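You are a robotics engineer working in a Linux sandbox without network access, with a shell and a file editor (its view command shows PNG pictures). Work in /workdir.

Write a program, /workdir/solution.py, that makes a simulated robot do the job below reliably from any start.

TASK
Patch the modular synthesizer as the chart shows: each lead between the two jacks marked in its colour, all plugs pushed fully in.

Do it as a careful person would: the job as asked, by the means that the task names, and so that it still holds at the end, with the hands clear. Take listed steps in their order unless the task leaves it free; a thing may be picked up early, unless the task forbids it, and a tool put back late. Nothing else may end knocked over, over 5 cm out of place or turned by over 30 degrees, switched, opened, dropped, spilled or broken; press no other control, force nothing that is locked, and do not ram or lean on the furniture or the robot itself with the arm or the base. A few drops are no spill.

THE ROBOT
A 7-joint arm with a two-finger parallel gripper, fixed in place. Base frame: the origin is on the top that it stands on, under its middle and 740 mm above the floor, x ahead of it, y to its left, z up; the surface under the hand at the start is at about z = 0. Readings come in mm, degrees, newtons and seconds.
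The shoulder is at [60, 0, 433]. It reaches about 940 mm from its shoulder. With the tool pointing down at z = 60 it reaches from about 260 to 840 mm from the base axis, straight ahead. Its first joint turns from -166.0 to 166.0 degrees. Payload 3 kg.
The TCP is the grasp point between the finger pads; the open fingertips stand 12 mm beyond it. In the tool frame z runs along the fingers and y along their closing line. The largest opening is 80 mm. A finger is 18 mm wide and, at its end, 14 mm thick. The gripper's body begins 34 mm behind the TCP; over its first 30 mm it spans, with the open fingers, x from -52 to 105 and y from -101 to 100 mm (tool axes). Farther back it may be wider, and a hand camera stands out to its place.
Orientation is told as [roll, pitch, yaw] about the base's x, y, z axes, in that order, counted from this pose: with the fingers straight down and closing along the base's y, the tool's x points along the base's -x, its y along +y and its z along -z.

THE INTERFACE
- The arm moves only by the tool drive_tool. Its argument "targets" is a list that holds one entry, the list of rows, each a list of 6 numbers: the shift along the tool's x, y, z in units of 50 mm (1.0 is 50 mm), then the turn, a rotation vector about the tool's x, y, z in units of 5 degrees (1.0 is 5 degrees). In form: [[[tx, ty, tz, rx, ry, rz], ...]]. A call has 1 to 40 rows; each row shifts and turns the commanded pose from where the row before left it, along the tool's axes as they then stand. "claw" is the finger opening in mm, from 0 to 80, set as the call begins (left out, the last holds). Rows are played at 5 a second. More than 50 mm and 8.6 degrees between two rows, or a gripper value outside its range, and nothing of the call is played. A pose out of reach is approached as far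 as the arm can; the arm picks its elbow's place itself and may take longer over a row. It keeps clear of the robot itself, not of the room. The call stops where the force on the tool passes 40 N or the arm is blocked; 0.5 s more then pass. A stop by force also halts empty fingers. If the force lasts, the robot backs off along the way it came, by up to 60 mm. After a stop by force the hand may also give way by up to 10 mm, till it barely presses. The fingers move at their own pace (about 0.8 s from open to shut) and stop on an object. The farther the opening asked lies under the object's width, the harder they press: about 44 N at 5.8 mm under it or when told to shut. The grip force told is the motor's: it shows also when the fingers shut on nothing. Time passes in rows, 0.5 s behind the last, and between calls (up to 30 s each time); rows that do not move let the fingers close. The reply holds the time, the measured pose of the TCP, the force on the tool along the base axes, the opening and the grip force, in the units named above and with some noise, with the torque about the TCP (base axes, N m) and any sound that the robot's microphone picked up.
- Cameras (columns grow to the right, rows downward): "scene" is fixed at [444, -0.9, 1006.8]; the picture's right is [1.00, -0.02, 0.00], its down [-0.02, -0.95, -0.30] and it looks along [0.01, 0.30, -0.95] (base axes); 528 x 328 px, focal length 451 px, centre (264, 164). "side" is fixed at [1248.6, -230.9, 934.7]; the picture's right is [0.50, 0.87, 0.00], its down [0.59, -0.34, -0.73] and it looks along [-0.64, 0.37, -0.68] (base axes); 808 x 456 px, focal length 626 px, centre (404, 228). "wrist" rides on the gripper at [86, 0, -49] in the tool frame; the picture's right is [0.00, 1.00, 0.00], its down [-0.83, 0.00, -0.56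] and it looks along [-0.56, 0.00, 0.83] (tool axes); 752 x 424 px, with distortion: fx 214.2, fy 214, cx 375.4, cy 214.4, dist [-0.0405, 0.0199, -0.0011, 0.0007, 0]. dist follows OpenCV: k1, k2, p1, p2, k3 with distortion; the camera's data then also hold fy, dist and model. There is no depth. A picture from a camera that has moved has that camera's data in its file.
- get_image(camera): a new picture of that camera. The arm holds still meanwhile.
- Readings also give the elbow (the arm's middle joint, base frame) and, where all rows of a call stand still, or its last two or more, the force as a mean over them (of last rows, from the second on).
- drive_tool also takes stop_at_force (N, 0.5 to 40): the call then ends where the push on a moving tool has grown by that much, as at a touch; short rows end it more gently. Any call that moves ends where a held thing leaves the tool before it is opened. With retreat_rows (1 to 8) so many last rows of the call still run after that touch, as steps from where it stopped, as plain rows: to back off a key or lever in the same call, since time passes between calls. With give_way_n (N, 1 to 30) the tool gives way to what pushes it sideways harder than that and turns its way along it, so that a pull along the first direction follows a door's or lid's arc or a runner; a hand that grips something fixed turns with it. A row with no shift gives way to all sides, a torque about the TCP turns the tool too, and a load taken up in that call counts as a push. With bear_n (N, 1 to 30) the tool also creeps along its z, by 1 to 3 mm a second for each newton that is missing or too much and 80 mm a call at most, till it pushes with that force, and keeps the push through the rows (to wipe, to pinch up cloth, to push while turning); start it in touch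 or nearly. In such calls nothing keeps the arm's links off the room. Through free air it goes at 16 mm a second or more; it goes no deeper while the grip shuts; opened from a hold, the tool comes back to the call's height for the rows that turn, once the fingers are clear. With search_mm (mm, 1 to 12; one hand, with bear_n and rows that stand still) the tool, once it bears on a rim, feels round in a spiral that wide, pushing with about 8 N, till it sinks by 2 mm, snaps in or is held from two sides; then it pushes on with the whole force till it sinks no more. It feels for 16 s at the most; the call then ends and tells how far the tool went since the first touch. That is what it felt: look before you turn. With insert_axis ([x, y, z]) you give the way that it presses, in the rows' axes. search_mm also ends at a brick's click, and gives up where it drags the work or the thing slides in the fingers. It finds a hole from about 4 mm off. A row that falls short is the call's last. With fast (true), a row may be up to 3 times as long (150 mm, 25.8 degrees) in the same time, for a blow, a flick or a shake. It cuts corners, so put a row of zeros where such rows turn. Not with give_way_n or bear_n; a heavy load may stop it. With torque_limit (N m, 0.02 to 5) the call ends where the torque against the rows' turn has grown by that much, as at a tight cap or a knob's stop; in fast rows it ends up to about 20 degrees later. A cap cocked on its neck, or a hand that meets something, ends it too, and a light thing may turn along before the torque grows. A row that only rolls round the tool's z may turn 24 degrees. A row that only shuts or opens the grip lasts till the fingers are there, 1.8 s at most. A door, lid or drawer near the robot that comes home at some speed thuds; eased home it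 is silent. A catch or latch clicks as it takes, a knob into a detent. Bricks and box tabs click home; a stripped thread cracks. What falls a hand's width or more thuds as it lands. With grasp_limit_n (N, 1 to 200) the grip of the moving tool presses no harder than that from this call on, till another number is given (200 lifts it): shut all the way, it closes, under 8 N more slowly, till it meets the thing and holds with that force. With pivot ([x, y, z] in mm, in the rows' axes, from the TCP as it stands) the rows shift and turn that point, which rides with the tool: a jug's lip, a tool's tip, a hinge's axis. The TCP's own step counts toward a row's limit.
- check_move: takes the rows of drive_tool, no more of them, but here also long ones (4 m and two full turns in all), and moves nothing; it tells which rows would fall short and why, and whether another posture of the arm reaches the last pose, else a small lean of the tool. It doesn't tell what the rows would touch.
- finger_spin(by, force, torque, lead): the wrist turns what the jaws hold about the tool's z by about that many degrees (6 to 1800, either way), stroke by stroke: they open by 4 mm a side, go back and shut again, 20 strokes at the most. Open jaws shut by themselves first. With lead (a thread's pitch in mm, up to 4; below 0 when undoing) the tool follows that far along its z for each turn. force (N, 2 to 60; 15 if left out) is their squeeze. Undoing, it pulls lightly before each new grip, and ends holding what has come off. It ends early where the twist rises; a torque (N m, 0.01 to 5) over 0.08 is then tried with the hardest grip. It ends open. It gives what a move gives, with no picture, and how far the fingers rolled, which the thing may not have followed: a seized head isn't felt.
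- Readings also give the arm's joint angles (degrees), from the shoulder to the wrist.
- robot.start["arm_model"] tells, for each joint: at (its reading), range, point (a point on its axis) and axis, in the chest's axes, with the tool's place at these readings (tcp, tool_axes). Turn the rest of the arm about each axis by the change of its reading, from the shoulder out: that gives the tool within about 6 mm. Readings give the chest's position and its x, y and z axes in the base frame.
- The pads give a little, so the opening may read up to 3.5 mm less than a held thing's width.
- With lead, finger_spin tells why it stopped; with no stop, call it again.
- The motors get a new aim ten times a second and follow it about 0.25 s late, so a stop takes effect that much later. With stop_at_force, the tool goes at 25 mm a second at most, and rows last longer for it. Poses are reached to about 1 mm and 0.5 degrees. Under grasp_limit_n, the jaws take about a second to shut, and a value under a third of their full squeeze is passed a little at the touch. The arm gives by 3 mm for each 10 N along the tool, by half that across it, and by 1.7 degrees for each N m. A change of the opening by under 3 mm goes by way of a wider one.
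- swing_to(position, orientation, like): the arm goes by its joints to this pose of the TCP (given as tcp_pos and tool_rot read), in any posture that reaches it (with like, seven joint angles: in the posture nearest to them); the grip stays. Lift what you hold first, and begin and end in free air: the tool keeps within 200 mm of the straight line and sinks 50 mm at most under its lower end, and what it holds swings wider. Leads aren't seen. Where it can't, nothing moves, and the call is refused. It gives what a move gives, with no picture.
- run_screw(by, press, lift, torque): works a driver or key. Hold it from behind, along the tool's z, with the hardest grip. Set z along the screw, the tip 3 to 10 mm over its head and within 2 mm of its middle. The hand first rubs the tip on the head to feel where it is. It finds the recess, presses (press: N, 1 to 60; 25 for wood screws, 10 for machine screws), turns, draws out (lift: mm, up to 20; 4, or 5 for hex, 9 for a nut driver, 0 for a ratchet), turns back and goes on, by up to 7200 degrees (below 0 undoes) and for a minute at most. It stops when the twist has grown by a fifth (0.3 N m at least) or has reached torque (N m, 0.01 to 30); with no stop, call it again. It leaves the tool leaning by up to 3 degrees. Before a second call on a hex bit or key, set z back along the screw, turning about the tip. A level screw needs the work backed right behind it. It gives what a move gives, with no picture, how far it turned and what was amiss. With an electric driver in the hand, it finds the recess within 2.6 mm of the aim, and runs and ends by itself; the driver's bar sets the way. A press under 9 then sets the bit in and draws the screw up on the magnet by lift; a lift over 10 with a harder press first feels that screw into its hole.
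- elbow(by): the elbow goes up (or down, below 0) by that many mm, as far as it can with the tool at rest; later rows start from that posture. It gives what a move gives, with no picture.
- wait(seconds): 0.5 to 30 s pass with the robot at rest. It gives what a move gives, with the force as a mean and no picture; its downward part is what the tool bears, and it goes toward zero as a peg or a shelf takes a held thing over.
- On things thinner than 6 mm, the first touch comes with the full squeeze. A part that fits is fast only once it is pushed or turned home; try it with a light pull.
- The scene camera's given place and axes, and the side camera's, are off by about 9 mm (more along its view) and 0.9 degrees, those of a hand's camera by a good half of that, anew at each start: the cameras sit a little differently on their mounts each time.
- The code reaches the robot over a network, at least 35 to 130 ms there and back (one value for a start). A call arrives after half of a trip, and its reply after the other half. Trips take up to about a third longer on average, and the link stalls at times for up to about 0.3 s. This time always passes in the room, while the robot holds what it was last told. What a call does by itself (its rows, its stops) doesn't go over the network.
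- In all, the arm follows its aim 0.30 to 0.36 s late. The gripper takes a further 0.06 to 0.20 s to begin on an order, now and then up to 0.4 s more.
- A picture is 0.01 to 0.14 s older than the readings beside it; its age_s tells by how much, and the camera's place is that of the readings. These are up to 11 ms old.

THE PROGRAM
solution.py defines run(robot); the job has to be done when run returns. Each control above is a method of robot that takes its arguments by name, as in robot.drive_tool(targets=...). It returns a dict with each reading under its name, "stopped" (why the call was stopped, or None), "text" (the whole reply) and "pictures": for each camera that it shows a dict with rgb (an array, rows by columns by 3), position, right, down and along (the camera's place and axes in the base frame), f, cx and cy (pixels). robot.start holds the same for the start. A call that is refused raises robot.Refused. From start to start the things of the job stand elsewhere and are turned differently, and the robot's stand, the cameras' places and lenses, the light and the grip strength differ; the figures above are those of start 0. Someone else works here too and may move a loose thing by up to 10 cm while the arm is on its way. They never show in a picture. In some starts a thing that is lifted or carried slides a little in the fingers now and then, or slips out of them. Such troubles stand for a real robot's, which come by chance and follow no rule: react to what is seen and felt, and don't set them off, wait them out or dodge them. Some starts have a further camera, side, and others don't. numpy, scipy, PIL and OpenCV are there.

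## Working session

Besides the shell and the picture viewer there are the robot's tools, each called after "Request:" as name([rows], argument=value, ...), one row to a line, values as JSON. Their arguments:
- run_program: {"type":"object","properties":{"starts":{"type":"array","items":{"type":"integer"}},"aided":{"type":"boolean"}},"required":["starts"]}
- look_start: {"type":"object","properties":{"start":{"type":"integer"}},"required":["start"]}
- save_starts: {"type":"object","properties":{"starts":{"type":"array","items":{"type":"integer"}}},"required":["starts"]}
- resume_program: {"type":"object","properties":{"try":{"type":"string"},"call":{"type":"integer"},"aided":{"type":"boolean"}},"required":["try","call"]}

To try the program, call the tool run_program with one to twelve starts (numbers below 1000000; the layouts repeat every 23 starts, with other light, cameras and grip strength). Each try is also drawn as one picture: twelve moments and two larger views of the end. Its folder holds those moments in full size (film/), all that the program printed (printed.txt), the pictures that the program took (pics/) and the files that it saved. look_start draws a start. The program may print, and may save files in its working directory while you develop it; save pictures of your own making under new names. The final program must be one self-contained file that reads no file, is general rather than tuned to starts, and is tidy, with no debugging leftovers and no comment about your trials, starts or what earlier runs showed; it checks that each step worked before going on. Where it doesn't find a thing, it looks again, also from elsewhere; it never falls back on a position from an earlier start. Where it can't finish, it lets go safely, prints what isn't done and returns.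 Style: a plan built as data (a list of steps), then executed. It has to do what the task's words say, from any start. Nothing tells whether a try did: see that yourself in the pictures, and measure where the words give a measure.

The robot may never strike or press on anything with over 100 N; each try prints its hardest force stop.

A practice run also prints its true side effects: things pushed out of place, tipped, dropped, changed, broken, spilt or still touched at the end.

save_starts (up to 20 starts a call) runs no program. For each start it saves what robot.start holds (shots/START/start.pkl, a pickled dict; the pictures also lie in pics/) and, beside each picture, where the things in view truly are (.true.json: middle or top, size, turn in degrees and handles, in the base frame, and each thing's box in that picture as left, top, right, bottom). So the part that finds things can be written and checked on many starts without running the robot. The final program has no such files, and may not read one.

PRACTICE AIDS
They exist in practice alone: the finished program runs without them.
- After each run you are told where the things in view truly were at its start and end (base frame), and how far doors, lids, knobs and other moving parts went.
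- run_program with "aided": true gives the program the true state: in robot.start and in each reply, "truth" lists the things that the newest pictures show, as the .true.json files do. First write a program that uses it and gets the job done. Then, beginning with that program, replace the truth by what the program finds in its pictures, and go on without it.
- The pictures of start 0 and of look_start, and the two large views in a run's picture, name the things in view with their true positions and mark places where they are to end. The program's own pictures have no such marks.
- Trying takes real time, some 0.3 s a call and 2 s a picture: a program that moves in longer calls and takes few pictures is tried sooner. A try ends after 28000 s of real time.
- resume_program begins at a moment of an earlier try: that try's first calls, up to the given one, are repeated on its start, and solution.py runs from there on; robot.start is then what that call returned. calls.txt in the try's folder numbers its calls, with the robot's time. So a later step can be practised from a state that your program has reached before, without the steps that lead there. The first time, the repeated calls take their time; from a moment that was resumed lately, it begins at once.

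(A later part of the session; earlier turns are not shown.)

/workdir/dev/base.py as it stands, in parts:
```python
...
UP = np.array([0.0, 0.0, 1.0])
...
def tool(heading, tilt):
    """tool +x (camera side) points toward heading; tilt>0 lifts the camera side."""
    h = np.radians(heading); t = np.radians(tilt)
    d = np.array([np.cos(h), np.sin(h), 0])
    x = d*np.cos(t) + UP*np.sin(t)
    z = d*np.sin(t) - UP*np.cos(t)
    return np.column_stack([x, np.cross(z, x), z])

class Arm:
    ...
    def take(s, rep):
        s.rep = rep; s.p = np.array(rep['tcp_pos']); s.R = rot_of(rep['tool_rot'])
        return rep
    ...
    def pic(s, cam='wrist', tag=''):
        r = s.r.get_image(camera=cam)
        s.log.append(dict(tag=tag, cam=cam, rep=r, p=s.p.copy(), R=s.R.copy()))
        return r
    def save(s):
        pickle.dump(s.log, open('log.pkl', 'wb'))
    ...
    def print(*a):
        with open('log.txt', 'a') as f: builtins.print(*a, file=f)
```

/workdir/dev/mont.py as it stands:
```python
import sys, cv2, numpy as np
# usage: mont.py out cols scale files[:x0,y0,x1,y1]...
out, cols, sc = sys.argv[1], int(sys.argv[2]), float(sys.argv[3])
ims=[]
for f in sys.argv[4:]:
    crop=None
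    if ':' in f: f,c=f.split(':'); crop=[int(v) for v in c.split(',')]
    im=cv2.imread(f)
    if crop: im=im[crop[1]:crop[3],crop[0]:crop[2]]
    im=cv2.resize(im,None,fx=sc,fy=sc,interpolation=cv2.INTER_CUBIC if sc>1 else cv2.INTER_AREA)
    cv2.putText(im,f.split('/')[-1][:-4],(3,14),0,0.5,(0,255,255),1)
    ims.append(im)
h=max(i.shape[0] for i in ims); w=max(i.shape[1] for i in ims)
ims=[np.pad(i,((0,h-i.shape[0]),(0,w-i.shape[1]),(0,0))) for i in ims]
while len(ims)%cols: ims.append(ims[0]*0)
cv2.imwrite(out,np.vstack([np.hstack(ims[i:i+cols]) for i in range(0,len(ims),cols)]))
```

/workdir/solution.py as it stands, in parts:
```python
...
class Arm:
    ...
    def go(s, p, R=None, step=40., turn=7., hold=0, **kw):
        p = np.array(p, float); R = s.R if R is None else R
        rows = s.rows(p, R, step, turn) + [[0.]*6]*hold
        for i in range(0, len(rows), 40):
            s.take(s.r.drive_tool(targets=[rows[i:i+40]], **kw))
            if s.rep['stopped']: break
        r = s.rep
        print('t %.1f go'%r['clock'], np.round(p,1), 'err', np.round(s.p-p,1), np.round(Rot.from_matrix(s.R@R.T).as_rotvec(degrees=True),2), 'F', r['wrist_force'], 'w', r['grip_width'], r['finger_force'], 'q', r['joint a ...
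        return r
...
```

```bash
cd /workdir; python3 dev/mont.py v/a.png 4 0.8 $(for i in 0 1 2 3 4 5 6 7 8 9 10 11; do echo shots/$i/pics/000_scene.png; done); python3 dev/mont.py v/b.png 4 0.8 $(for i in 12 13 14 15 16 17 18 19 20 21 22; do echo shots/$i/pics/000_scene.png; done); python3 dev/col0.py; python3 - <<'E'
import pickle
for s in range(23):
    d=pickle.load(open(f'/workdir/shots/{s}/start.pkl','rb'))
    print(s,d['tcp_pos'],d['tool_rot'],{k:(v['rgb'].shape[:2],round(v['f'])) for k,v in d['pictures'].items()})
E
```

```text
-3.5484162978731035
 0  b:A43  b:A43  g:A43  g:A43  r:A43  r:A43  y:A43  y:A43  | 40 0 0 0 0 0 0 -40 
 1  b:A43  b:A43  g:A43  g:A43  r:A43  r:A43  y:B-13 y:--   | 40 0 0 0 0 0 0 -40 
 2  b:A43  b:A43  g:--   g:B31  r:A43  r:A43  y:A43  y:A43  | 40 0 0 0 0 0 0 -40 
 3  b:A43  b:A43  g:A23  g:A39  r:A43  r:A43  y:--   y:--   | 40 0 0 0 0 0 0 -40 
 4  b:A43  b:A43  g:B19  g:A15  r:A43  r:A43  y:--   y:A-1  | 40 0 0 0 0 0 0 -40 
 5  b:A43  b:A43  g:A43  g:A43  r:--   r:--   y:A23  y:A39  | 40 0 0 0 0 0 0 -40 
 6  b:A43  b:A43  g:A11  g:A11  r:--   r:B23  y:A43  y:--   | 40 0 0 0 0 0 0 -40 
 7  b:A43  b:A43  g:A31  g:A27  r:A43  r:A31  y:--   y:--   | 40 0 0 0 0 0 0 -40 
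 8  b:A43  b:A43  g:--   g:B35  r:A39  r:A39  y:A35  y:A43  | 40 0 0 0 0 0 0 -40 
 9  b:A43  b:A43  g:A7   g:A11  r:A43  r:A43  y:--   y:--   | 40 0 0 0 0 0 0 -40 
10  b:A43  b:A43  g:A35  g:A43  r:--   r:--   y:--   y:--   | 40 0 0 0 0 0 0 -40 
11  b:A11  b:A43  g:A23  g:A11  r:--   r:--   y:A43  y:--   | 40 0 0 0 0 0 0 -40 
12  b:A35  b:A43  g:A43  g:A43  r:--   r:--   y:A31  y:A43  | 40 0 0 0 0 0 0 -40 
13  b:A35  b:A43  g:--   g:--   r:A43  r:A43  y:A43  y:A43  | 40 0 0 0 0 0 0 -40 
14  b:A43  b:A43  g:--   g:B23  r:A43  r:A43  y:--   y:A-1  | 40 0 0 0 0 0 0 -40 
15  b:A43  b:A43  g:--   g:--   r:--   r:--   y:A23  y:A7   | 40 0 0 0 0 0 0 -40 
16  b:A35  b:A43  g:A43  g:A43  r:A43  r:A43  y:--   y:B39  | 50 0 0 0 0 0 0 -40 
17  b:A43  b:A43  g:A43  g:A43  r:A43  r:A27  y:--   y:--   | 40 10 0 0 0 0 0 -40 
18  b:A43  b:A43  g:A3   g:A3   r:A43  r:A43  y:--   y:--   | 40 10 0 0 0 0 0 -40 
19  b:A43  b:A43  g:A39  g:A23  r:--   r:--   y:A11  y:A23  | 40 0 0 0 0 0 0 -40 
20  b:A43  b:A43  g:A-5  g:A11  r:A43  r:A43  y:--   y:A39  | 40 0 0 0 0 0 0 -40 
21  b:A19  b:A43  g:--   g:--   r:A43  r:A43  y:A-1  y:A-1  | 40 0 0 0 0 0 0 -40 
22  b:A43  b:A43  g:--   g:A43  r:A43  r:A43  y:A39  y:A23  | 40 0 0 0 0 0 0 -40 
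0 [413.4, -32.5, 356.1] [0.0, 0.0, 0.0] {'scene': ((328, 528), 451), 'wrist': ((424, 752), 214), 'side': ((456, 808), 626)}
1 [485.2, 4.1, 268.0] [0.0, 0.0, 0.0] {'scene': ((328, 528), 451), 'wrist': ((424, 752), 214), 'side': ((456, 808), 563)}
2 [209.7, 467.1, 347.3] [0.0, 0.0, 0.0] {'scene': ((328, 528), 410), 'wrist': ((424, 752), 214), 'side': ((456, 808), 626)}
3 [393.4, -217.3, 281.1] [0.0, 0.0, 0.0] {'scene': ((328, 528), 438), 'wrist': ((424, 752), 214), 'side': ((456, 808), 556)}
4 [469.7, 121.6, 348.2] [0.0, 0.0, 0.0] {'scene': ((328, 528), 451), 'wrist': ((424, 752), 214), 'side': ((456, 808), 626)}
5 [363.8, 381.0, 304.8] [0.0, 0.0, 0.0] {'scene': ((328, 528), 451), 'wrist': ((424, 752), 214), 'side': ((456, 808), 527)}
6 [366.8, 323.9, 350.6] [0.0, 0.0, -0.1] {'scene': ((328, 528), 424), 'wrist': ((424, 752), 214), 'side': ((456, 808), 626)}
7 [452.4, -191.5, 349.3] [0.0, 0.0, 0.0] {'scene': ((328, 528), 423), 'wrist': ((424, 752), 214), 'side': ((456, 808), 626)}
8 [231.5, 419.7, 296.1] [0.0, 0.0, 0.0] {'scene': ((328, 528), 389), 'wrist': ((424, 752), 214), 'side': ((456, 808), 626)}
9 [349.9, 336.1, 269.4] [0.0, 0.0, 0.0] {'scene': ((328, 528), 422), 'wrist': ((424, 752), 214), 'side': ((456, 808), 626)}
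10 [511.0, 52.4, 274.0] [0.0, 0.0, 0.0] {'scene': ((328, 528), 451), 'wrist': ((424, 752), 214), 'side': ((456, 808), 544)}
11 [519.9, -46.2, 312.8] [0.0, 0.0, 0.0] {'scene': ((328, 528), 413), 'wrist': ((424, 752), 214), 'side': ((456, 808), 626)}
12 [478.4, -80.0, 264.6] [0.0, 0.0, 0.0] {'scene': ((328, 528), 419), 'wrist': ((424, 752), 214), 'side': ((456, 808), 626)}
13 [478.2, 218.2, 283.1] [0.0, 0.0, 0.0] {'scene': ((328, 528), 408), 'wrist': ((424, 752), 214), 'side': ((456, 808), 626)}
14 [463.7, 141.9, 293.0] [0.0, 0.0, 0.0] {'scene': ((328, 528), 434), 'wrist': ((424, 752), 214), 'side': ((456, 808), 531)}
15 [483.1, -44.0, 306.2] [0.0, 0.0, 0.0] {'scene': ((328, 528), 428), 'wrist': ((424, 752), 214), 'side': ((456, 808), 566)}
16 [385.3, -303.7, 332.3] [0.0, 0.0, 0.0] {'scene': ((328, 528), 417), 'wrist': ((424, 752), 214), 'side': ((456, 808), 626)}
17 [258.4, 356.9, 266.8] [0.0, 0.0, -0.1] {'scene': ((328, 528), 416), 'wrist': ((424, 752), 214), 'side': ((456, 808), 626)}
18 [215.1, -333.3, 340.2] [0.0, 0.0, 0.0] {'scene': ((328, 528), 416), 'wrist': ((424, 752), 214), 'side': ((456, 808), 561)}
19 [492.8, 70.5, 365.4] [0.0, 0.0, 0.0] {'scene': ((328, 528), 396), 'wrist': ((424, 752), 214), 'side': ((456, 808), 593)}
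20 [460.9, 151.6, 294.6] [0.0, 0.0, 0.0] {'scene': ((328, 528), 451), 'wrist': ((424, 752), 214), 'side': ((456, 808), 626)}
21 [456.7, 283.3, 324.3] [0.0, 0.0, 0.0] {'scene': ((328, 528), 408), 'wrist': ((424, 752), 214), 'side': ((456, 808), 599)}
22 [375.6, -233.9, 285.3] [0.0, 0.0, 0.0] {'scene': ((328, 528), 429), 'wrist': ((424, 752), 214), 'side': ((456, 808), 626)}
```

View /workdir/v/a.png

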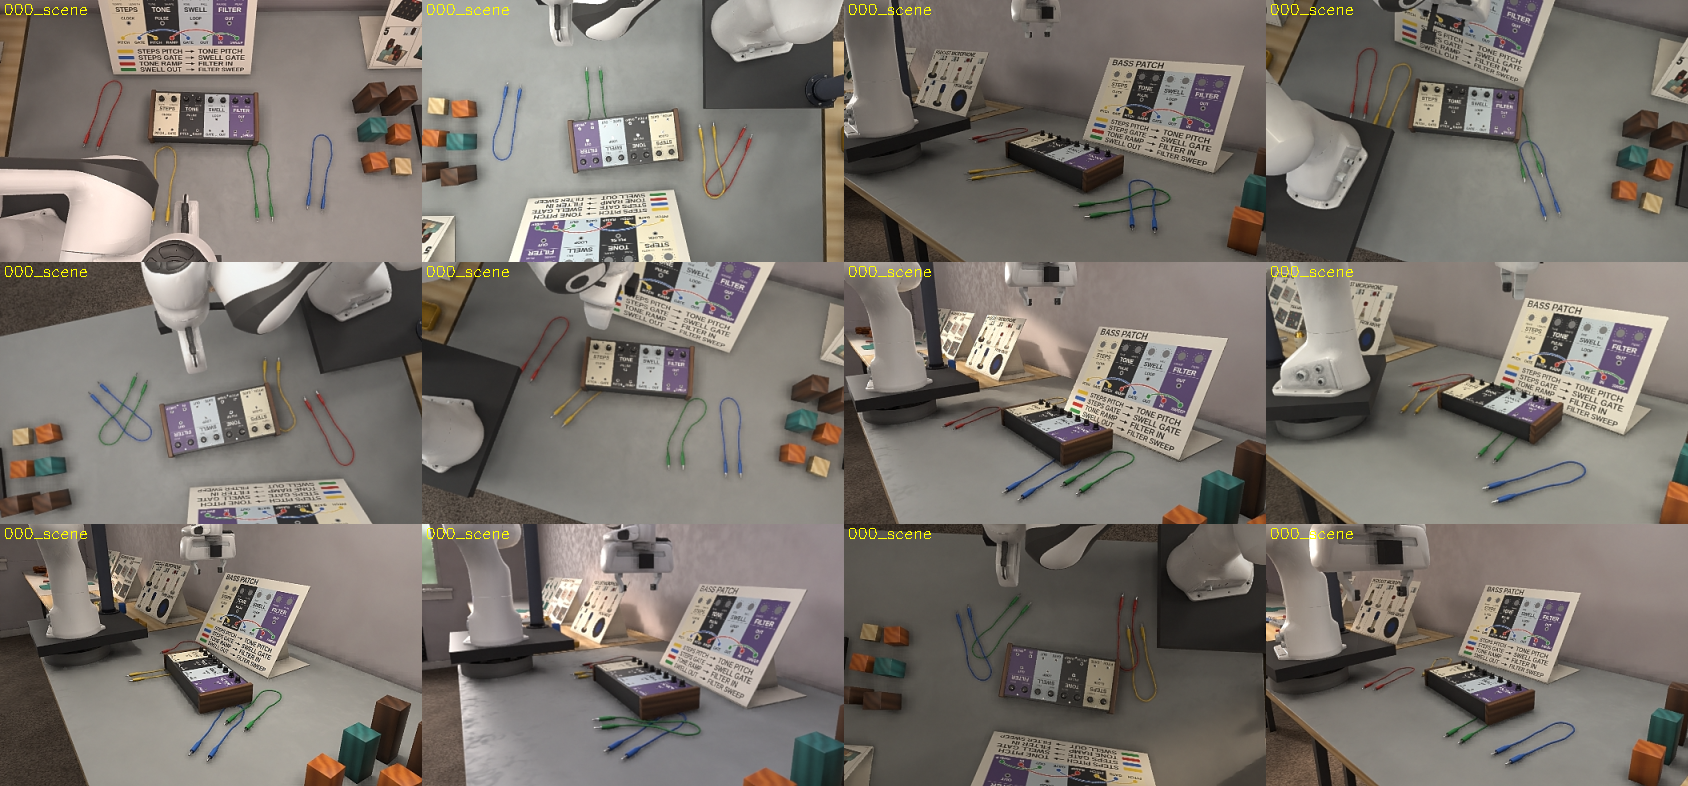

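View /workdir/v/b.png

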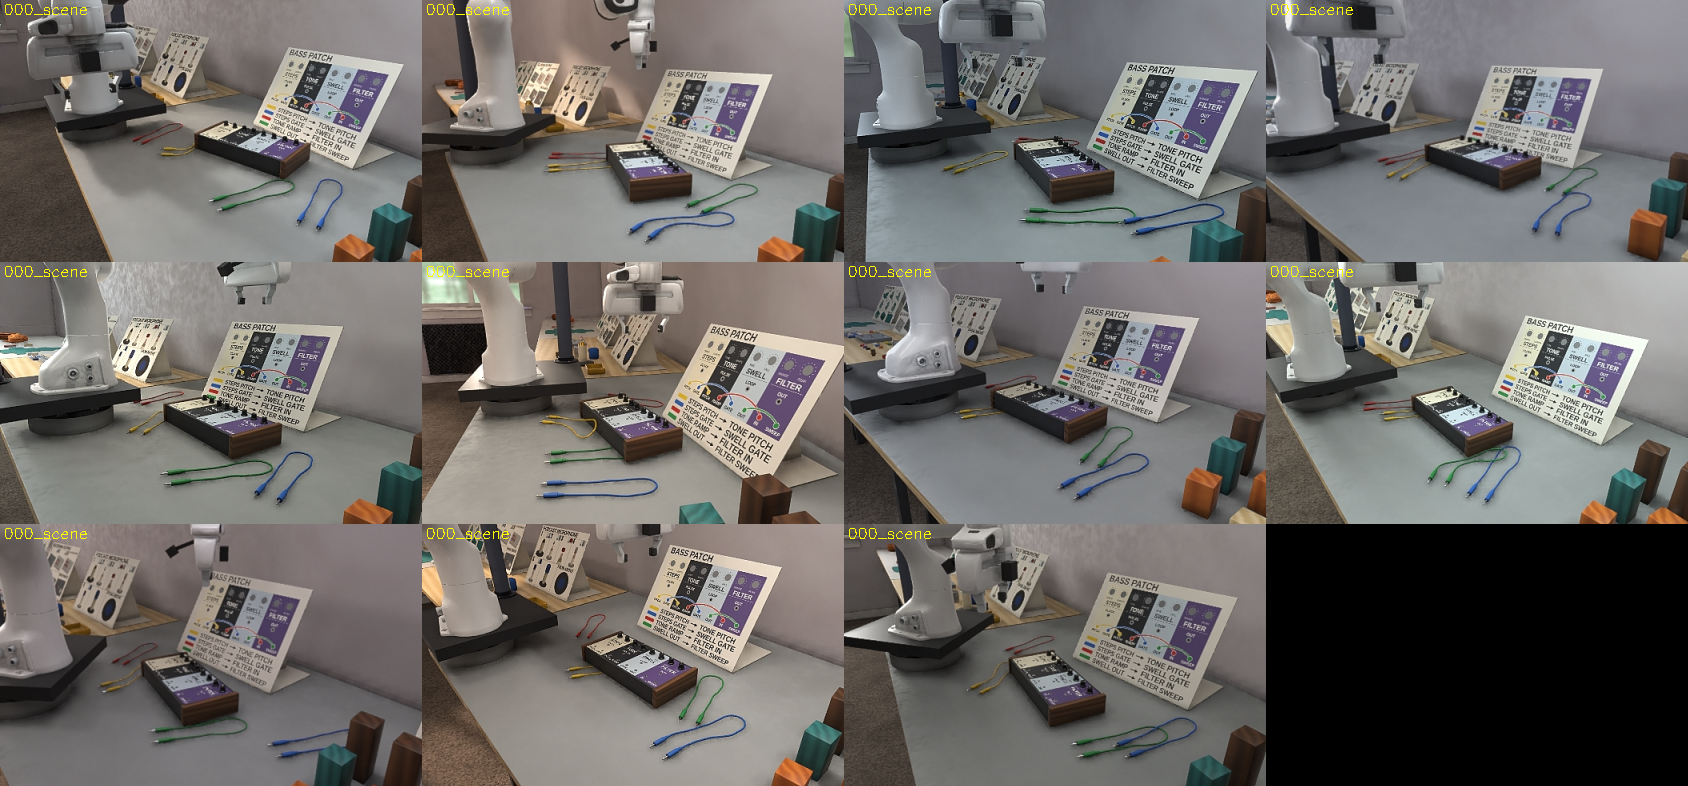

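```bash
cd /workdir; python3 - <<'E'
import pickle
for s in [0,3,7,12,18]:
    d=pickle.load(open(f'/workdir/shots/{s}/start.pkl','rb'))
    print(s,d['chest position'],d['elbow'])
print(d['arm_model'])
E
cat > dev/e9.py <<'E'
def hd(h): return np.array([np.cos(np.radians(h)),np.sin(np.radians(h)),0])
SH = np.array([60,0,433.])
CAM = np.array([86.2,0,-49.1])
def az(p): return np.degrees(np.arctan2(p[1],p[0]-60))
def unwrap(h,p): return (h-az(p)-45)%360+az(p)+45
class Arm2(Arm):
    h=180.; t=0.
    def path(s, ways, step=40., turn=7.):
        rows=[]; p,R,h,t=s.p,s.R,s.h,s.t
        for q,h1,t1 in ways:
            n=int(max(1,np.ceil(np.linalg.norm(q-p)/step),np.ceil(np.hypot(h1-h,t1-t)/turn)))
            p0=p
            for i in range(1,n+1):
                pi=p0+(q-p0)*i/n; Ri=tool(h+(h1-h)*i/n,t+(t1-t)*i/n)
                rows.append([*map(float,R.T@(pi-p)/50),*map(float,Rot.from_matrix(R.T@Ri).as_rotvec(degrees=True)/5)]); p,R=pi,Ri
            h,t=h1,t1
        return rows
    def move(s,p,h,t,**kw):
        p=np.array(p,float); h=unwrap(h,p)
        rows=s.path([(p,h,t)])+[[0.]*6]
        for i in range(0,len(rows),40):
            s.take(s.r.drive_tool(targets=[rows[i:i+40]],**kw))
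        s.h,s.t=h,t; r=s.rep
        print('t %.1f go'%r['clock'],np.round(p),round(h),t,'err',np.round(s.p-p,1),'q',r['joint angles'],r['stopped'] or '')
def run(robot):
    a = Arm2(robot); T={}
    def shot(tag):
        r=a.pic(tag=tag)
        for t in r.get('truth',[]): T[t['name']]=t
    for t in robot.start['truth']: T[t['name']]=t
    a.move([*a.p[:2],400],180,0)
    A=[-45,0,45] if az(a.p)<0 else [45,0,-45]
    for z in A:
        a.move(SH*[1,1,0]+400*hd(z)+400*UP,z+180,15); shot('sweep')
    sy=T['modular synthesizer']; yaw=sy['yaw']; c=np.array([*sy['centre'][:2],0])
    W=lambda x,y,z: c+x*hd(yaw)+y*hd(yaw+90)+z*UP
    for (x,y,z),h,t in [((-170,-110,300),-130,25),((0,-60,280),-180,34),((230,-130,310),-160,30),((220,-60,290),-60,20),((60,-60,250),-20,25),((0,-200,310),-90,20),((0,-140,230),-90,-20),((0,-30,220),-90,30)]:
        R=tool(yaw+h,t); p=W(x,y,z)-R@CAM
        for k in range(60):
            w=p-207*R[:,2]; u=SH-w; u-=(u@R[:,2])*R[:,2]; w+=88*u/np.linalg.norm(u)
            if np.linalg.norm(w-SH)>235: break
            p+=5*hd(az(p))
        a.move(p,yaw+h,t); shot('near')
    for j in range(8):
        out=[]
        for psi in (0,20,40,60,-20):
            h=yaw-90+psi; J=W((j-3.5)*35,-46,75)+10*hd(h); h=unwrap(h,J)
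            rows=a.path([(J+100*UP,h,20),(J+50*UP,h,-45),(J,h,-45),(J+40*(UP+hd(h)),h,-45)],150,25)
            r=robot.check_move(targets=[rows])
            out.append((psi,r.get('would fall short')))
            if j==7: print({k:v for k,v in r.items() if k not in('truth',)})
            if not r.get('would fall short') or 'row' not in str(r.get('would fall short')): break
        print('jack',j,out)
    a.save()
E
cat dev/base.py dev/e9.py > solution.py
```

```text
0 [0.1, 0.0, 433.1] [-19.1, 4.1, 748.5]
3 [0.1, -0.1, 433.0] [80.9, -13.4, 756.8]
7 [0.1, 0.1, 433.0] [45.9, -57.6, 754.8]
12 [-0.1, 0.2, 433.0] [119.3, -36.8, 754.0]
18 [0.0, -0.0, 433.1] [34.8, 48.1, 756.5]
{'at': [-64.58, -24.08, -0.5, 158.17, -0.29, 45.92, -64.85], 'range': [[-164.0, 164.0], [-99.0, 99.0], [-164.0, 164.0], [6.0, 174.0], [-164.0, 164.0], [-33.0, 179.0], [-209.0, 119.0]], 'point': [[60.0, 0.0, 0.0], [60.0, 0.0, 0.0], [4.7, 116.5, 288.5], [36.3, 48.1, 322.2], [177.6, -253.7, 114.3], [177.6, -253.7, 114.3], [215.0, -333.3, 7.3]], 'axis': [[0.0, 0.0, 1.0], [0.9032, 0.4292, 0.0], [-0.1751, 0.3686, 0.9129], [0.9066, 0.422, 0.0036], [0.3054, -0.6502, -0.6957], [0.9051, 0.4251, 0.0], [-0.0001, 0.0001, -1.0]], 'slides': [False, False, False, False, False, False, False], 'tcp': [215.0, -333.3, -92.7], 'tool_axes': [[-1.0, -0.0001, 0.0001], [-0.0001, 1.0, 0.0001], [-0.0001, 0.0001, -1.0]]}
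```

Request:
run_program(starts=[18,5], aided=true)

```text
start 18: the program crashed; ended at 13 s after 10 calls; force stops 0; side effects: none; picture: runs/012_start18/film.png
truly, at the start (base frame, mm): yellow patch lead middle [171.0, -188.0, 2.0]; yellow plug middle [66.0, -135.0, 5.0], turned 73.0 degrees; yellow plug middle [55.0, -173.0, 5.0], turned 73.0 degrees; blue patch lead middle [154.0, -597.0, 2.0]; blue plug middle [39.0, -566.0, 5.0], turned 91.0 degrees; blue plug middle [39.0, -606.0, 5.0], turned 91.0 degrees; red patch lead middle [357.0, -2.0, 2.0]; red plug middle [240.0, 7.0, 5.0], turned 96.0 degrees; red plug middle [244.0, -32.0, 5.0], turned 96.0 degrees; green patch lead middle [247.0, -515.0, 2.0]; green plug middle [130.0, -527.0, 5.0], turned 106.0 degrees; green plug middle [141.0, -566.0, 5.0], turned 106.0 degrees; modular synthesizer middle [221.0, -304.0, 34.0], turned -89.0 degrees; patch chart middle [510.0, -327.0, 133.0], turned -91.0 degrees
truly, at the end (base frame, mm): yellow patch lead middle [171.0, -188.0, 2.0]; yellow plug middle [66.0, -135.0, 5.0], turned 73.0 degrees; yellow plug middle [55.0, -173.0, 5.0], turned 73.0 degrees; blue patch lead middle [154.0, -597.0, 2.0]; blue plug middle [39.0, -566.0, 5.0], turned 91.0 degrees; blue plug middle [39.0, -606.0, 5.0], turned 91.0 degrees; red patch lead middle [357.0, -2.0, 2.0]; red plug middle [240.0, 7.0, 5.0], turned 96.0 degrees; red plug middle [244.0, -32.0, 5.0], turned 96.0 degrees; green patch lead middle [247.0, -515.0, 2.0]; green plug middle [130.0, -527.0, 5.0], turned 106.0 degrees; green plug middle [141.0, -566.0, 5.0], turned 106.0 degrees; modular synthesizer middle [221.0, -304.0, 34.0], turned -89.0 degrees
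Traceback (most recent call last):
  File "solution.py", line 99, in run
    a.move(p,yaw+h,t); shot('near')
    ~~~~~~^^^^^^^^^^^
  File "solution.py", line 78, in move
    s.take(s.r.drive_tool(targets=[rows[i:i+40]],**kw))
           ~~~~~~~~~~~~~~^^^^^^^^^^^^^^^^^^^^^^^^^^^^^
Refused: row 1 steps farther than a row can; nothing moved

start 5: the program crashed; ended at 18 s after 14 calls; force stops 0; side effects: none; picture: runs/012_start5/film.png
truly, at the start (base frame, mm): yellow patch lead middle [331.0, 238.0, 2.0]; yellow plug middle [261.0, 144.0, 5.0], turned 153.0 degrees; yellow plug middle [297.0, 126.0, 5.0], turned 153.0 degrees; blue patch lead middle [741.0, 242.0, 2.0]; blue plug middle [753.0, 125.0, 5.0], turned -165.0 degrees; blue plug middle [791.0, 135.0, 5.0], turned -165.0 degrees; red patch lead middle [165.0, 340.0, 2.0]; red plug middle [122.0, 231.0, 5.0], turned 168.0 degrees; red plug middle [161.0, 222.0, 5.0], turned 168.0 degrees; green patch lead middle [619.0, 217.0, 2.0]; green plug middle [597.0, 100.0, 5.0], turned -162.0 degrees; green plug middle [635.0, 112.0, 5.0], turned -162.0 degrees; modular synthesizer middle [444.0, 323.0, 34.0], turned 11.0 degrees; patch chart middle [483.0, 564.0, 133.0], turned -3.0 degrees
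truly, at the end (base frame, mm): yellow patch lead middle [331.0, 238.0, 2.0]; yellow plug middle [261.0, 144.0, 5.0], turned 153.0 degrees; yellow plug middle [297.0, 126.0, 5.0], turned 153.0 degrees; blue patch lead middle [741.0, 242.0, 2.0]; blue plug middle [753.0, 125.0, 5.0], turned -165.0 degrees; blue plug middle [791.0, 135.0, 5.0], turned -165.0 degrees; red patch lead middle [165.0, 340.0, 2.0]; red plug middle [122.0, 231.0, 5.0], turned 168.0 degrees; red plug middle [161.0, 222.0, 5.0], turned 168.0 degrees; green patch lead middle [619.0, 217.0, 2.0]; green plug middle [597.0, 100.0, 5.0], turned -162.0 degrees; green plug middle [635.0, 112.0, 5.0], turned -162.0 degrees; teal block middle [910.0, 302.0, 45.0], turned -1.0 degrees; orange block middle [910.0, 212.0, 30.0], turned 5.0 degrees; brown block middle [910.0, 392.0, 60.0], turned 4.0 degrees; modular synthesizer middle [444.0, 323.0, 34.0], turned 11.0 degrees
Traceback (most recent call last):
  File "solution.py", line 99, in run
    a.move(p,yaw+h,t); shot('near')
    ~~~~~~^^^^^^^^^^^
  File "solution.py", line 78, in move
    s.take(s.r.drive_tool(targets=[rows[i:i+40]],**kw))
           ~~~~~~~~~~~~~~^^^^^^^^^^^^^^^^^^^^^^^^^^^^^
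Refused: row 1 steps farther than a row can; nothing moved
```

```bash
cd /workdir; cat runs/012_start18/log.txt runs/012_start5/log.txt; ls runs/012_start18/pics; python3 dev/mont.py v/a.png 2 1 runs/012_start18/pics/*wrist.png
```

```text
t 1.3 go [ 215. -333.  400.] 180 0 err [-0.2 -0.9  0.6] q [-64.0, -30.0, -1.1, 153.1, -0.7, 56.9, -64.6] 
t 3.6 go [ 343. -283.  400.] 135 15 err [-0.8  2.1  0.3] q [-63.9, -15.6, 18.2, 137.3, 4.3, 72.8, -3.9] 
t 6.2 go [460.   0. 400.] 180 15 err [ 1.7 -1.4 -0.4] q [-42.4, -18.8, 39.9, 136.6, 11.0, 73.4, -9.9] 
t 8.7 go [343. 283. 400.] 225 15 err [-1.   1.1  1.4] q [-16.3, -28.1, 56.7, 136.3, 20.8, 76.5, -18.9] 
t 13.4 go [ 172. -207.  219.] 141 25 err [ 73.4 212.5  78.3] q [44.4, -64.9, -55.1, 173.8, -39.4, 84.4, 38.5] 
t 1.5 go [364. 381. 400.] 180 0 err [ 0.9 -1.  -0.3] q [50.2, -8.2, 1.0, 132.9, 0.2, 55.3, 51.2] 
t 3.8 go [343. 283. 400.] 225 15 err [-0.6  2.   0.5] q [50.5, -14.4, -5.1, 136.8, -1.0, 72.7, 1.2] 
t 6.3 go [460.   0. 400.] 180 15 err [-1.1 -1.   0. ] q [27.3, -16.5, -26.2, 137.2, -6.6, 72.8, 5.9] 
t 8.8 go [ 343. -283.  400.] 135 15 err [ 1.3 -1.1 -0.6] q [4.9, -21.1, -46.8, 136.5, -14.2, 74.2, 12.9] 
t 12.9 go [326. 233. 219.] 241 25 err [-0.   1.7  2.2] q [52.9, 3.5, -8.7, 148.0, -8.2, 52.6, -10.7] 
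t 15.5 go [499. 272. 191.] 191 34 err [0.9 0.4 0.8] q [42.5, 34.3, -15.4, 106.2, 18.1, 74.8, 6.4] 
t 17.5 go [738. 265. 224.] 211 30 err [-40.3   0.2  -5.1] q [27.1, 74.4, -13.5, 27.9, 9.7, 108.7, -6.9] 
000_scene.json
000_scene.png
000_side.json
000_side.png
000_wrist.json
000_wrist.png
003_wrist.json
003_wrist.png
006_wrist.json
006_wrist.png
008_wrist.json
008_wrist.png
011_wrist.json
011_wrist.png
```

View /workdir/v/a.png

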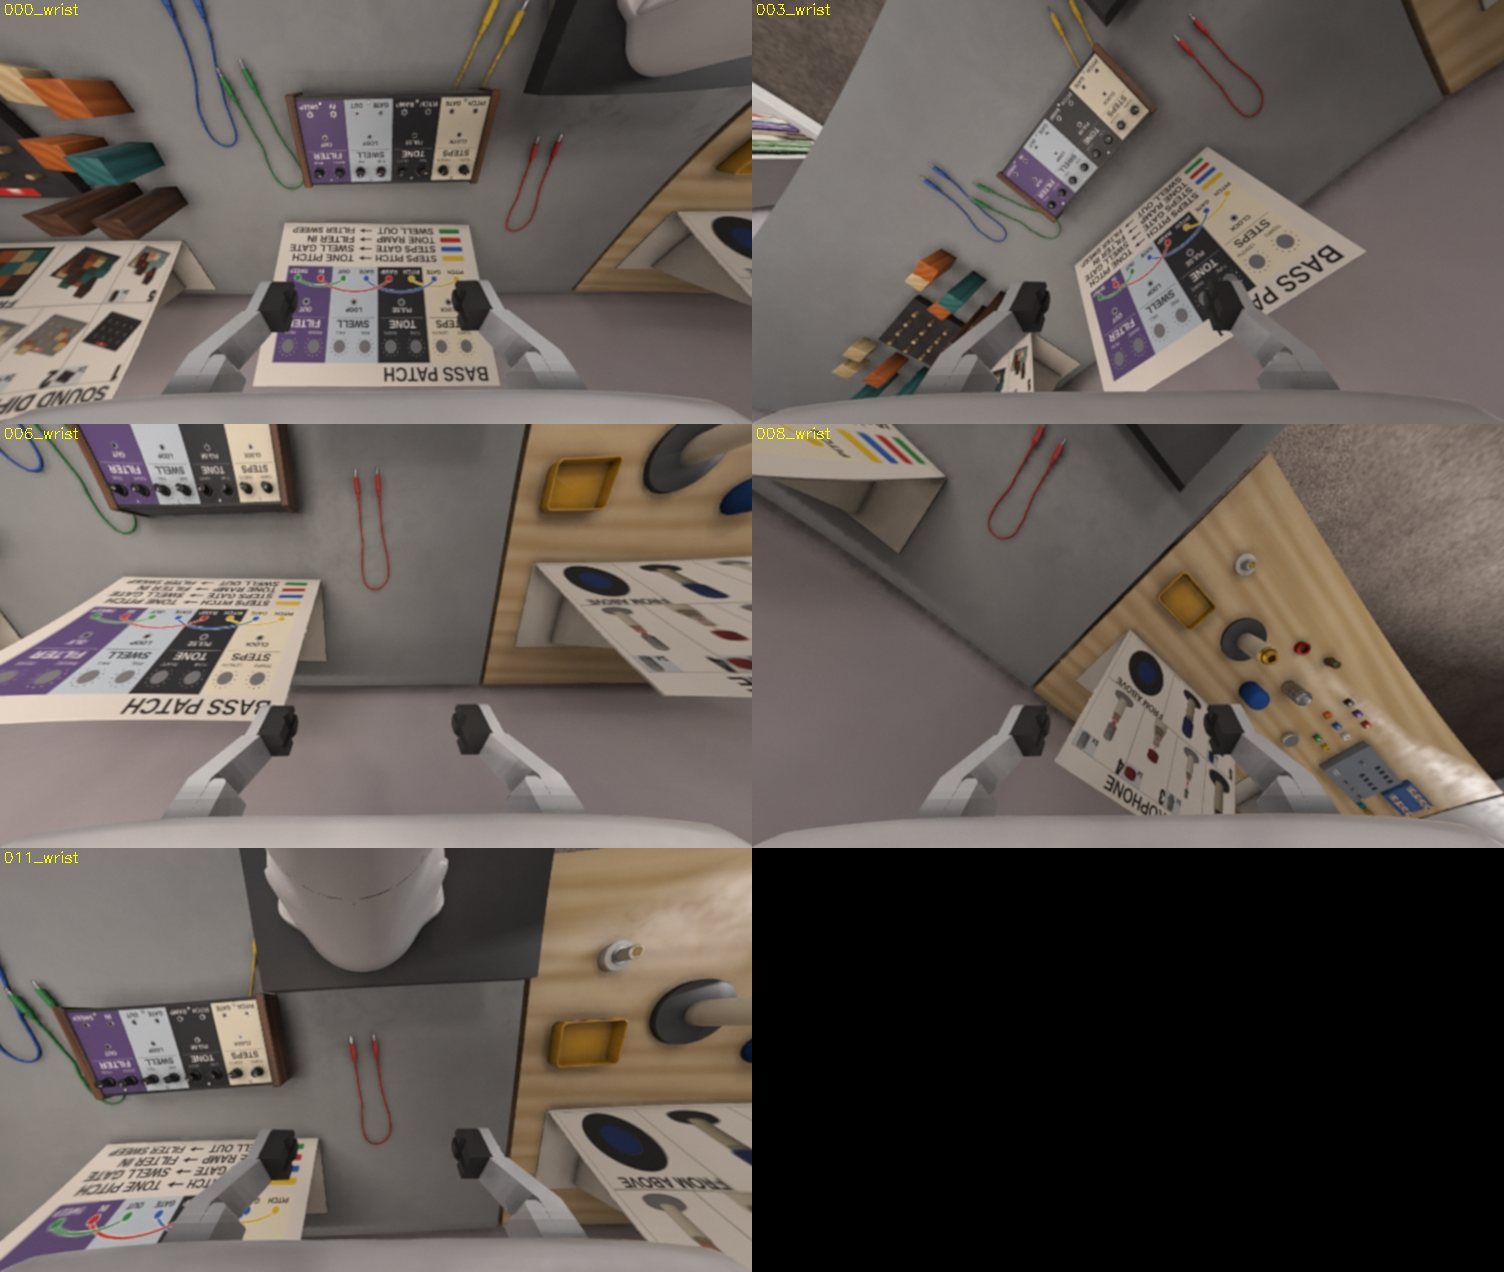

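```bash
cd /workdir; mkdir -p src; cat > src/a_head.py <<'E'
"""Patches the modular synthesizer as its chart shows, with the wrist camera and by touch.

Lengths are in mm, angles in degrees, forces in newtons; places are in the base frame.
"""
from dataclasses import dataclass, replace
from functools import cached_property

import cv2
import numpy as np
from scipy import ndimage
from scipy.optimize import least_squares, minimize
from scipy.spatial import cKDTree
from scipy.spatial.transform import Rotation

UP = np.array([0.0, 0.0, 1.0])


class Trouble(Exception):
    """A step did not work out."""


def toward(heading):
    """Level unit vector with this heading."""
    return np.array([np.cos(np.radians(heading)), np.sin(np.radians(heading)), 0.0])


def heading_of(vector):
    return float(np.degrees(np.arctan2(vector[1], vector[0])))


def wrapped(angle):
    return (angle + 180) % 360 - 180


def length(vector):
    return np.linalg.norm(vector, axis=-1)


def level(point, z=0.0):
    return np.array([point[0], point[1], z], float)


@dataclass(frozen=True)
class Frame:
    """Place of a thing on the table: x runs to its right and y to its back."""
    x: float
    y: float
    yaw: float

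    @cached_property
    def axes(self):
        return np.array([toward(self.yaw), toward(self.yaw + 90), UP])

    def to_base(self, points):
        return np.asarray(points, float) @ self.axes + [self.x, self.y, 0]

    def from_base(self, points):
        return (np.asarray(points, float) - [self.x, self.y, 0]) @ self.axes.T


E
cat > src/b_arm.py <<'E'
# ---------------------------------------------------------------- the arm

SHOULDER = np.array([60.0, 0.0, 433.0])
WRIST_BACK, WRIST_ASIDE, WRIST_RADIUS = 207.0, 88.0, 70.0
WRIST_NEAR, WRIST_FAR = 240.0, 690.0        # easy distances of the wrist from the shoulder
CAMERA_IN_TOOL = np.array([86.0, 0.0, -49.0])


def azimuth(point):
    return heading_of(point - SHOULDER)


@dataclass(frozen=True, eq=False)
class Pose:
    """Tool pose: the camera's side faces `heading`, and `tilt` lifts that side."""
    at: np.ndarray
    heading: float
    tilt: float

    @cached_property
    def axes(self):
        ahead = toward(self.heading)
        cos, sin = np.cos(np.radians(self.tilt)), np.sin(np.radians(self.tilt))
        return np.column_stack([cos * ahead + sin * UP, toward(self.heading - 90), sin * ahead - cos * UP])

    @cached_property
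    def wrist(self):
        along = self.axes[:, 2]
        flange = self.at - WRIST_BACK * along
        aside = SHOULDER - flange
        aside -= (aside @ along) * along
        return flange + WRIST_ASIDE * aside / length(aside)

    @property
    def stretch(self):
        return length(self.wrist - SHOULDER)

    def shifted(self, by):
        return replace(self, at=self.at + by)

    def to_base(self, point):
        return self.at + self.axes @ point

    def eased(self, near=WRIST_NEAR, far=WRIST_FAR):
        """This pose, moved toward or away from the robot until it is in easy reach."""
        pose, outward = self, toward(azimuth(self.at))
        for _ in range(40):
            lack = np.clip(pose.stretch, near, far) - pose.stretch
            if abs(lack) < 0.5:
                break
            pose = pose.shifted(lack * outward)
        return pose


def aimed(point, heading, tilt, by=(0.0, 0.0, 0.0)):
    """Pose that puts the tool's point `by` on `point`, the heading counted in the last joint's range."""
    at = point - Pose(point, heading, tilt).axes @ by
    least = azimuth(at) + 45
    return Pose(at, (heading - least) % 360 + least, tilt)


def line(start, end, step=40.0):
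    """Poses on the straight way from start to end."""
    turn = np.hypot(end.heading - start.heading, end.tilt - start.tilt)
    count = int(max(length(end.at - start.at) / step, turn / 7)) + 1
    return [Pose(start.at + part * (end.at - start.at), start.heading + part * (end.heading - start.heading),
                 start.tilt + part * (end.tilt - start.tilt)) for part in np.arange(1, count + 1) / count]


def curve(start, end, step=40.0):
    """Poses from start to end that go round the robot and stay in reach."""
    near = min(WRIST_NEAR, start.stretch, end.stretch)
    far = max(WRIST_FAR, start.stretch, end.stretch)
    first, last = (np.array([azimuth(p.at), length(level(p.at - SHOULDER)), p.at[2]]) for p in (start, end))
    poses = line(start, end, step)
    bent = []
    for index, pose in enumerate(poses, 1):
        angle, radius, z = first + (last - first) * index / len(poses)
        bent.append(replace(pose, at=level(SHOULDER, z) + radius * toward(angle)).eased(near, far))
    return bent


class Arm:
    """Drives the tool through poses and keeps the latest readings."""

    def __init__(self, robot):
        self.robot = robot
        self.sounds = ""
        self.read(robot.start)

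    def read(self, reply):
        at = np.array(reply["tcp_pos"], float)
        self.axes = Rotation.from_euler("xyz", reply["tool_rot"], degrees=True).as_matrix() * [-1, 1, -1]
        self.joints = reply["joint angles"]
        rough = azimuth(at) + 180 - self.joints[6]
        heading = rough + wrapped(heading_of(self.axes[:, 1]) + 90 - rough)
        self.pose = Pose(at, heading, heading_of([-self.axes[2, 2], self.axes[2, 0]]))
        self.opening = reply["grip_width"]
        self.force = np.array(reply["wrist_force"], float)
        self.stopped = reply.get("stopped")
        self.sounds += str(reply.get("heard", ""))

    def rows(self, poses, shift=48.0, turn=8.3):
        rows, at, axes = [], self.pose.at, self.axes
        for pose in poses:
            spin = Rotation.from_matrix(axes.T @ pose.axes).as_rotvec(degrees=True)
            count = int(max(length(pose.at - at) / shift, length(spin) / turn)) + 1
            for _ in range(count):
                rows.append(np.r_[(pose.at - at) @ axes / 50, spin / 5] / count)
                axes = axes @ Rotation.from_rotvec(spin / count, degrees=True).as_matrix()
            at = pose.at
        return np.array(rows).tolist()

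    def reaches(self, poses):
        """Whether the arm can follow these poses from where it stands."""
        poses = poses[::-(len(poses) // 40 + 1)][::-1]
        try:
            return not self.robot.check_move(targets=[self.rows(poses, 1000, 170)]).get("would fall short")
        except self.robot.Refused:
            return False

    def follow(self, poses, rest=0, **options):
        """Goes through the poses; False if something stopped the tool on the way."""
        rows = self.rows(poses) + [[0.0] * 6] * rest
        for first in range(0, len(rows), 40):
            self.read(self.robot.drive_tool(targets=[rows[first:first + 40]], **options))
            if self.stopped:
                return False
        if length(self.pose.at - poses[-1].at) > 12:
            raise Trouble("the arm fell short of a pose")
        return True

    def go(self, pose, step=40.0, **options):
        return self.follow(line(self.pose, pose, step), **options)

    def grip(self, opening):
        self.read(self.robot.drive_tool(targets=[[[0.0] * 6] * 5], claw=opening))

    def raise_elbow(self):
        if abs(self.joints[2]) > 20:
            self.read(self.robot.elbow(by=300))


E
cat > src/dbg.py <<'E'
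import builtins, pickle, time
def note(*a):
    with open('log.txt', 'a') as f: builtins.print(*a, file=f)
np.set_printoptions(precision=1, suppress=True, linewidth=200)
E
cat > dev/e9.py <<'E'
def run(robot):
    a = Arm(robot); T={}; L=[]
    def shot(tag):
        r=robot.get_image(camera='wrist'); L.append(dict(tag=tag,pic=r['pictures']['wrist'],w=a.opening,truth=r.get('truth')))
        for t in r.get('truth',[]): T[t['name']]=t
    def move(P):
        try: a.follow(curve(a.pose,P),rest=1)
        except Trouble as e: note('SHORT')
        note('go',P.at,round(P.heading),P.tilt,'err',a.pose.at-P.at,'q',a.joints,a.stopped or '')
    for t in robot.start['truth']: T[t['name']]=t
    move(Pose(level(a.pose.at,400),a.pose.heading,0).eased())
    for z in ([-40,25] if azimuth(a.pose.at)<0 else [25,-40]):
        move(aimed(level(SHOULDER,400)+400*toward(z),z+180,20)); shot('sweep')
    a.raise_elbow(); note('elbow',a.joints)
    sy=T['modular synthesizer']; F=Frame(*sy['centre'][:2],sy['yaw'])
    for c,h,t in [((-230,-110,310),None,25),((-210,60,360),None,25),((210,60,360),None,25),((250,-160,310),None,25),((0,-200,310),None,25),((0,-60,230),-160,30),((0,-140,220),-90,-10),((0,-50,220),-10,30)]:
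        c=F.to_base(c)
        move(aimed(c,azimuth(c)+180 if h is None else F.yaw+h,t,CAMERA_IN_TOOL).eased()); shot('near')
    move(aimed(F.to_base((0,-220,150)),F.yaw-90,30).eased())
    a.raise_elbow(); note('elbow',a.joints)
    for j in range(8):
        out=[]
        for psi in (0,20,40,60,-20):
            h=F.yaw-90+psi; P=aimed(F.to_base(((j-3.5)*35,-46,75))+10*toward(h),h,-45)
            W=curve(a.pose,P.shifted(50*UP))[::-3][::-1]+[P,P.shifted(40*(UP+toward(h)))]
            r=robot.check_move(targets=[a.rows(W,1000,170)])
            out.append((psi,len(W),r.get('would fall short')))
            if j==7: note({k:v for k,v in r.items() if k not in('truth',)})
            if 'row' not in str(r.get('would fall short')): break
        note('jack',j,out)
    pickle.dump(L,open('log.pkl','wb'))
E
cat src/a_head.py src/b_arm.py src/dbg.py dev/e9.py > solution.py
```

```text
(no output)
```

Request:
run_program(starts=[18,5], aided=true)

```text
start 18: the program ran to its end; ended at 36 s after 36 calls; force stops 0; side effects: none; picture: runs/013_start18/film.png
truly, at the start (base frame, mm): yellow patch lead middle [171.0, -188.0, 2.0]; yellow plug middle [66.0, -135.0, 5.0], turned 73.0 degrees; yellow plug middle [55.0, -173.0, 5.0], turned 73.0 degrees; blue patch lead middle [154.0, -597.0, 2.0]; blue plug middle [39.0, -566.0, 5.0], turned 91.0 degrees; blue plug middle [39.0, -606.0, 5.0], turned 91.0 degrees; red patch lead middle [357.0, -2.0, 2.0]; red plug middle [240.0, 7.0, 5.0], turned 96.0 degrees; red plug middle [244.0, -32.0, 5.0], turned 96.0 degrees; green patch lead middle [247.0, -515.0, 2.0]; green plug middle [130.0, -527.0, 5.0], turned 106.0 degrees; green plug middle [141.0, -566.0, 5.0], turned 106.0 degrees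; modular synthesizer middle [221.0, -304.0, 34.0], turned -89.0 degrees; patch chart middle [510.0, -327.0, 133.0], turned -91.0 degrees
truly, at the end (base frame, mm): yellow patch lead middle [171.0, -188.0, 2.0]; yellow plug middle [66.0, -135.0, 5.0], turned 73.0 degrees; yellow plug middle [55.0, -173.0, 5.0], turned 73.0 degrees; blue patch lead middle [154.0, -597.0, 2.0]; blue plug middle [39.0, -566.0, 5.0], turned 91.0 degrees; blue plug middle [39.0, -606.0, 5.0], turned 91.0 degrees; red patch lead middle [357.0, -2.0, 2.0]; red plug middle [240.0, 7.0, 5.0], turned 96.0 degrees; red plug middle [244.0, -32.0, 5.0], turned 96.0 degrees; green patch lead middle [247.0, -515.0, 2.0]; green plug middle [130.0, -527.0, 5.0], turned 106.0 degrees; green plug middle [141.0, -566.0, 5.0], turned 106.0 degrees; modular synthesizer middle [221.0, -304.0, 34.0], turned -89.0 degrees

start 5: the program ran to its end; ended at 33 s after 31 calls; force stops 0; side effects: none; picture: runs/013_start5/film.png
truly, at the start (base frame, mm): yellow patch lead middle [331.0, 238.0, 2.0]; yellow plug middle [261.0, 144.0, 5.0], turned 153.0 degrees; yellow plug middle [297.0, 126.0, 5.0], turned 153.0 degrees; blue patch lead middle [741.0, 242.0, 2.0]; blue plug middle [753.0, 125.0, 5.0], turned -165.0 degrees; blue plug middle [791.0, 135.0, 5.0], turned -165.0 degrees; red patch lead middle [165.0, 340.0, 2.0]; red plug middle [122.0, 231.0, 5.0], turned 168.0 degrees; red plug middle [161.0, 222.0, 5.0], turned 168.0 degrees; green patch lead middle [619.0, 217.0, 2.0]; green plug middle [597.0, 100.0, 5.0], turned -162.0 degrees; green plug middle [635.0, 112.0, 5.0], turned -162.0 degrees; modular synthesizer middle [444.0, 323.0, 34.0], turned 11.0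 degrees; patch chart middle [483.0, 564.0, 133.0], turned -3.0 degrees
truly, at the end (base frame, mm): yellow patch lead middle [331.0, 238.0, 2.0]; yellow plug middle [261.0, 144.0, 5.0], turned 153.0 degrees; yellow plug middle [297.0, 126.0, 5.0], turned 153.0 degrees; blue patch lead middle [741.0, 242.0, 2.0]; blue plug middle [753.0, 125.0, 5.0], turned -165.0 degrees; blue plug middle [791.0, 135.0, 5.0], turned -165.0 degrees; red patch lead middle [165.0, 340.0, 2.0]; red plug middle [122.0, 231.0, 5.0], turned 168.0 degrees; red plug middle [161.0, 222.0, 5.0], turned 168.0 degrees; green patch lead middle [619.0, 217.0, 2.0]; green plug middle [597.0, 100.0, 5.0], turned -162.0 degrees; green plug middle [635.0, 112.0, 5.0], turned -162.0 degrees; modular synthesizer middle [444.0, 323.0, 34.0], turned 11.0 degrees
```

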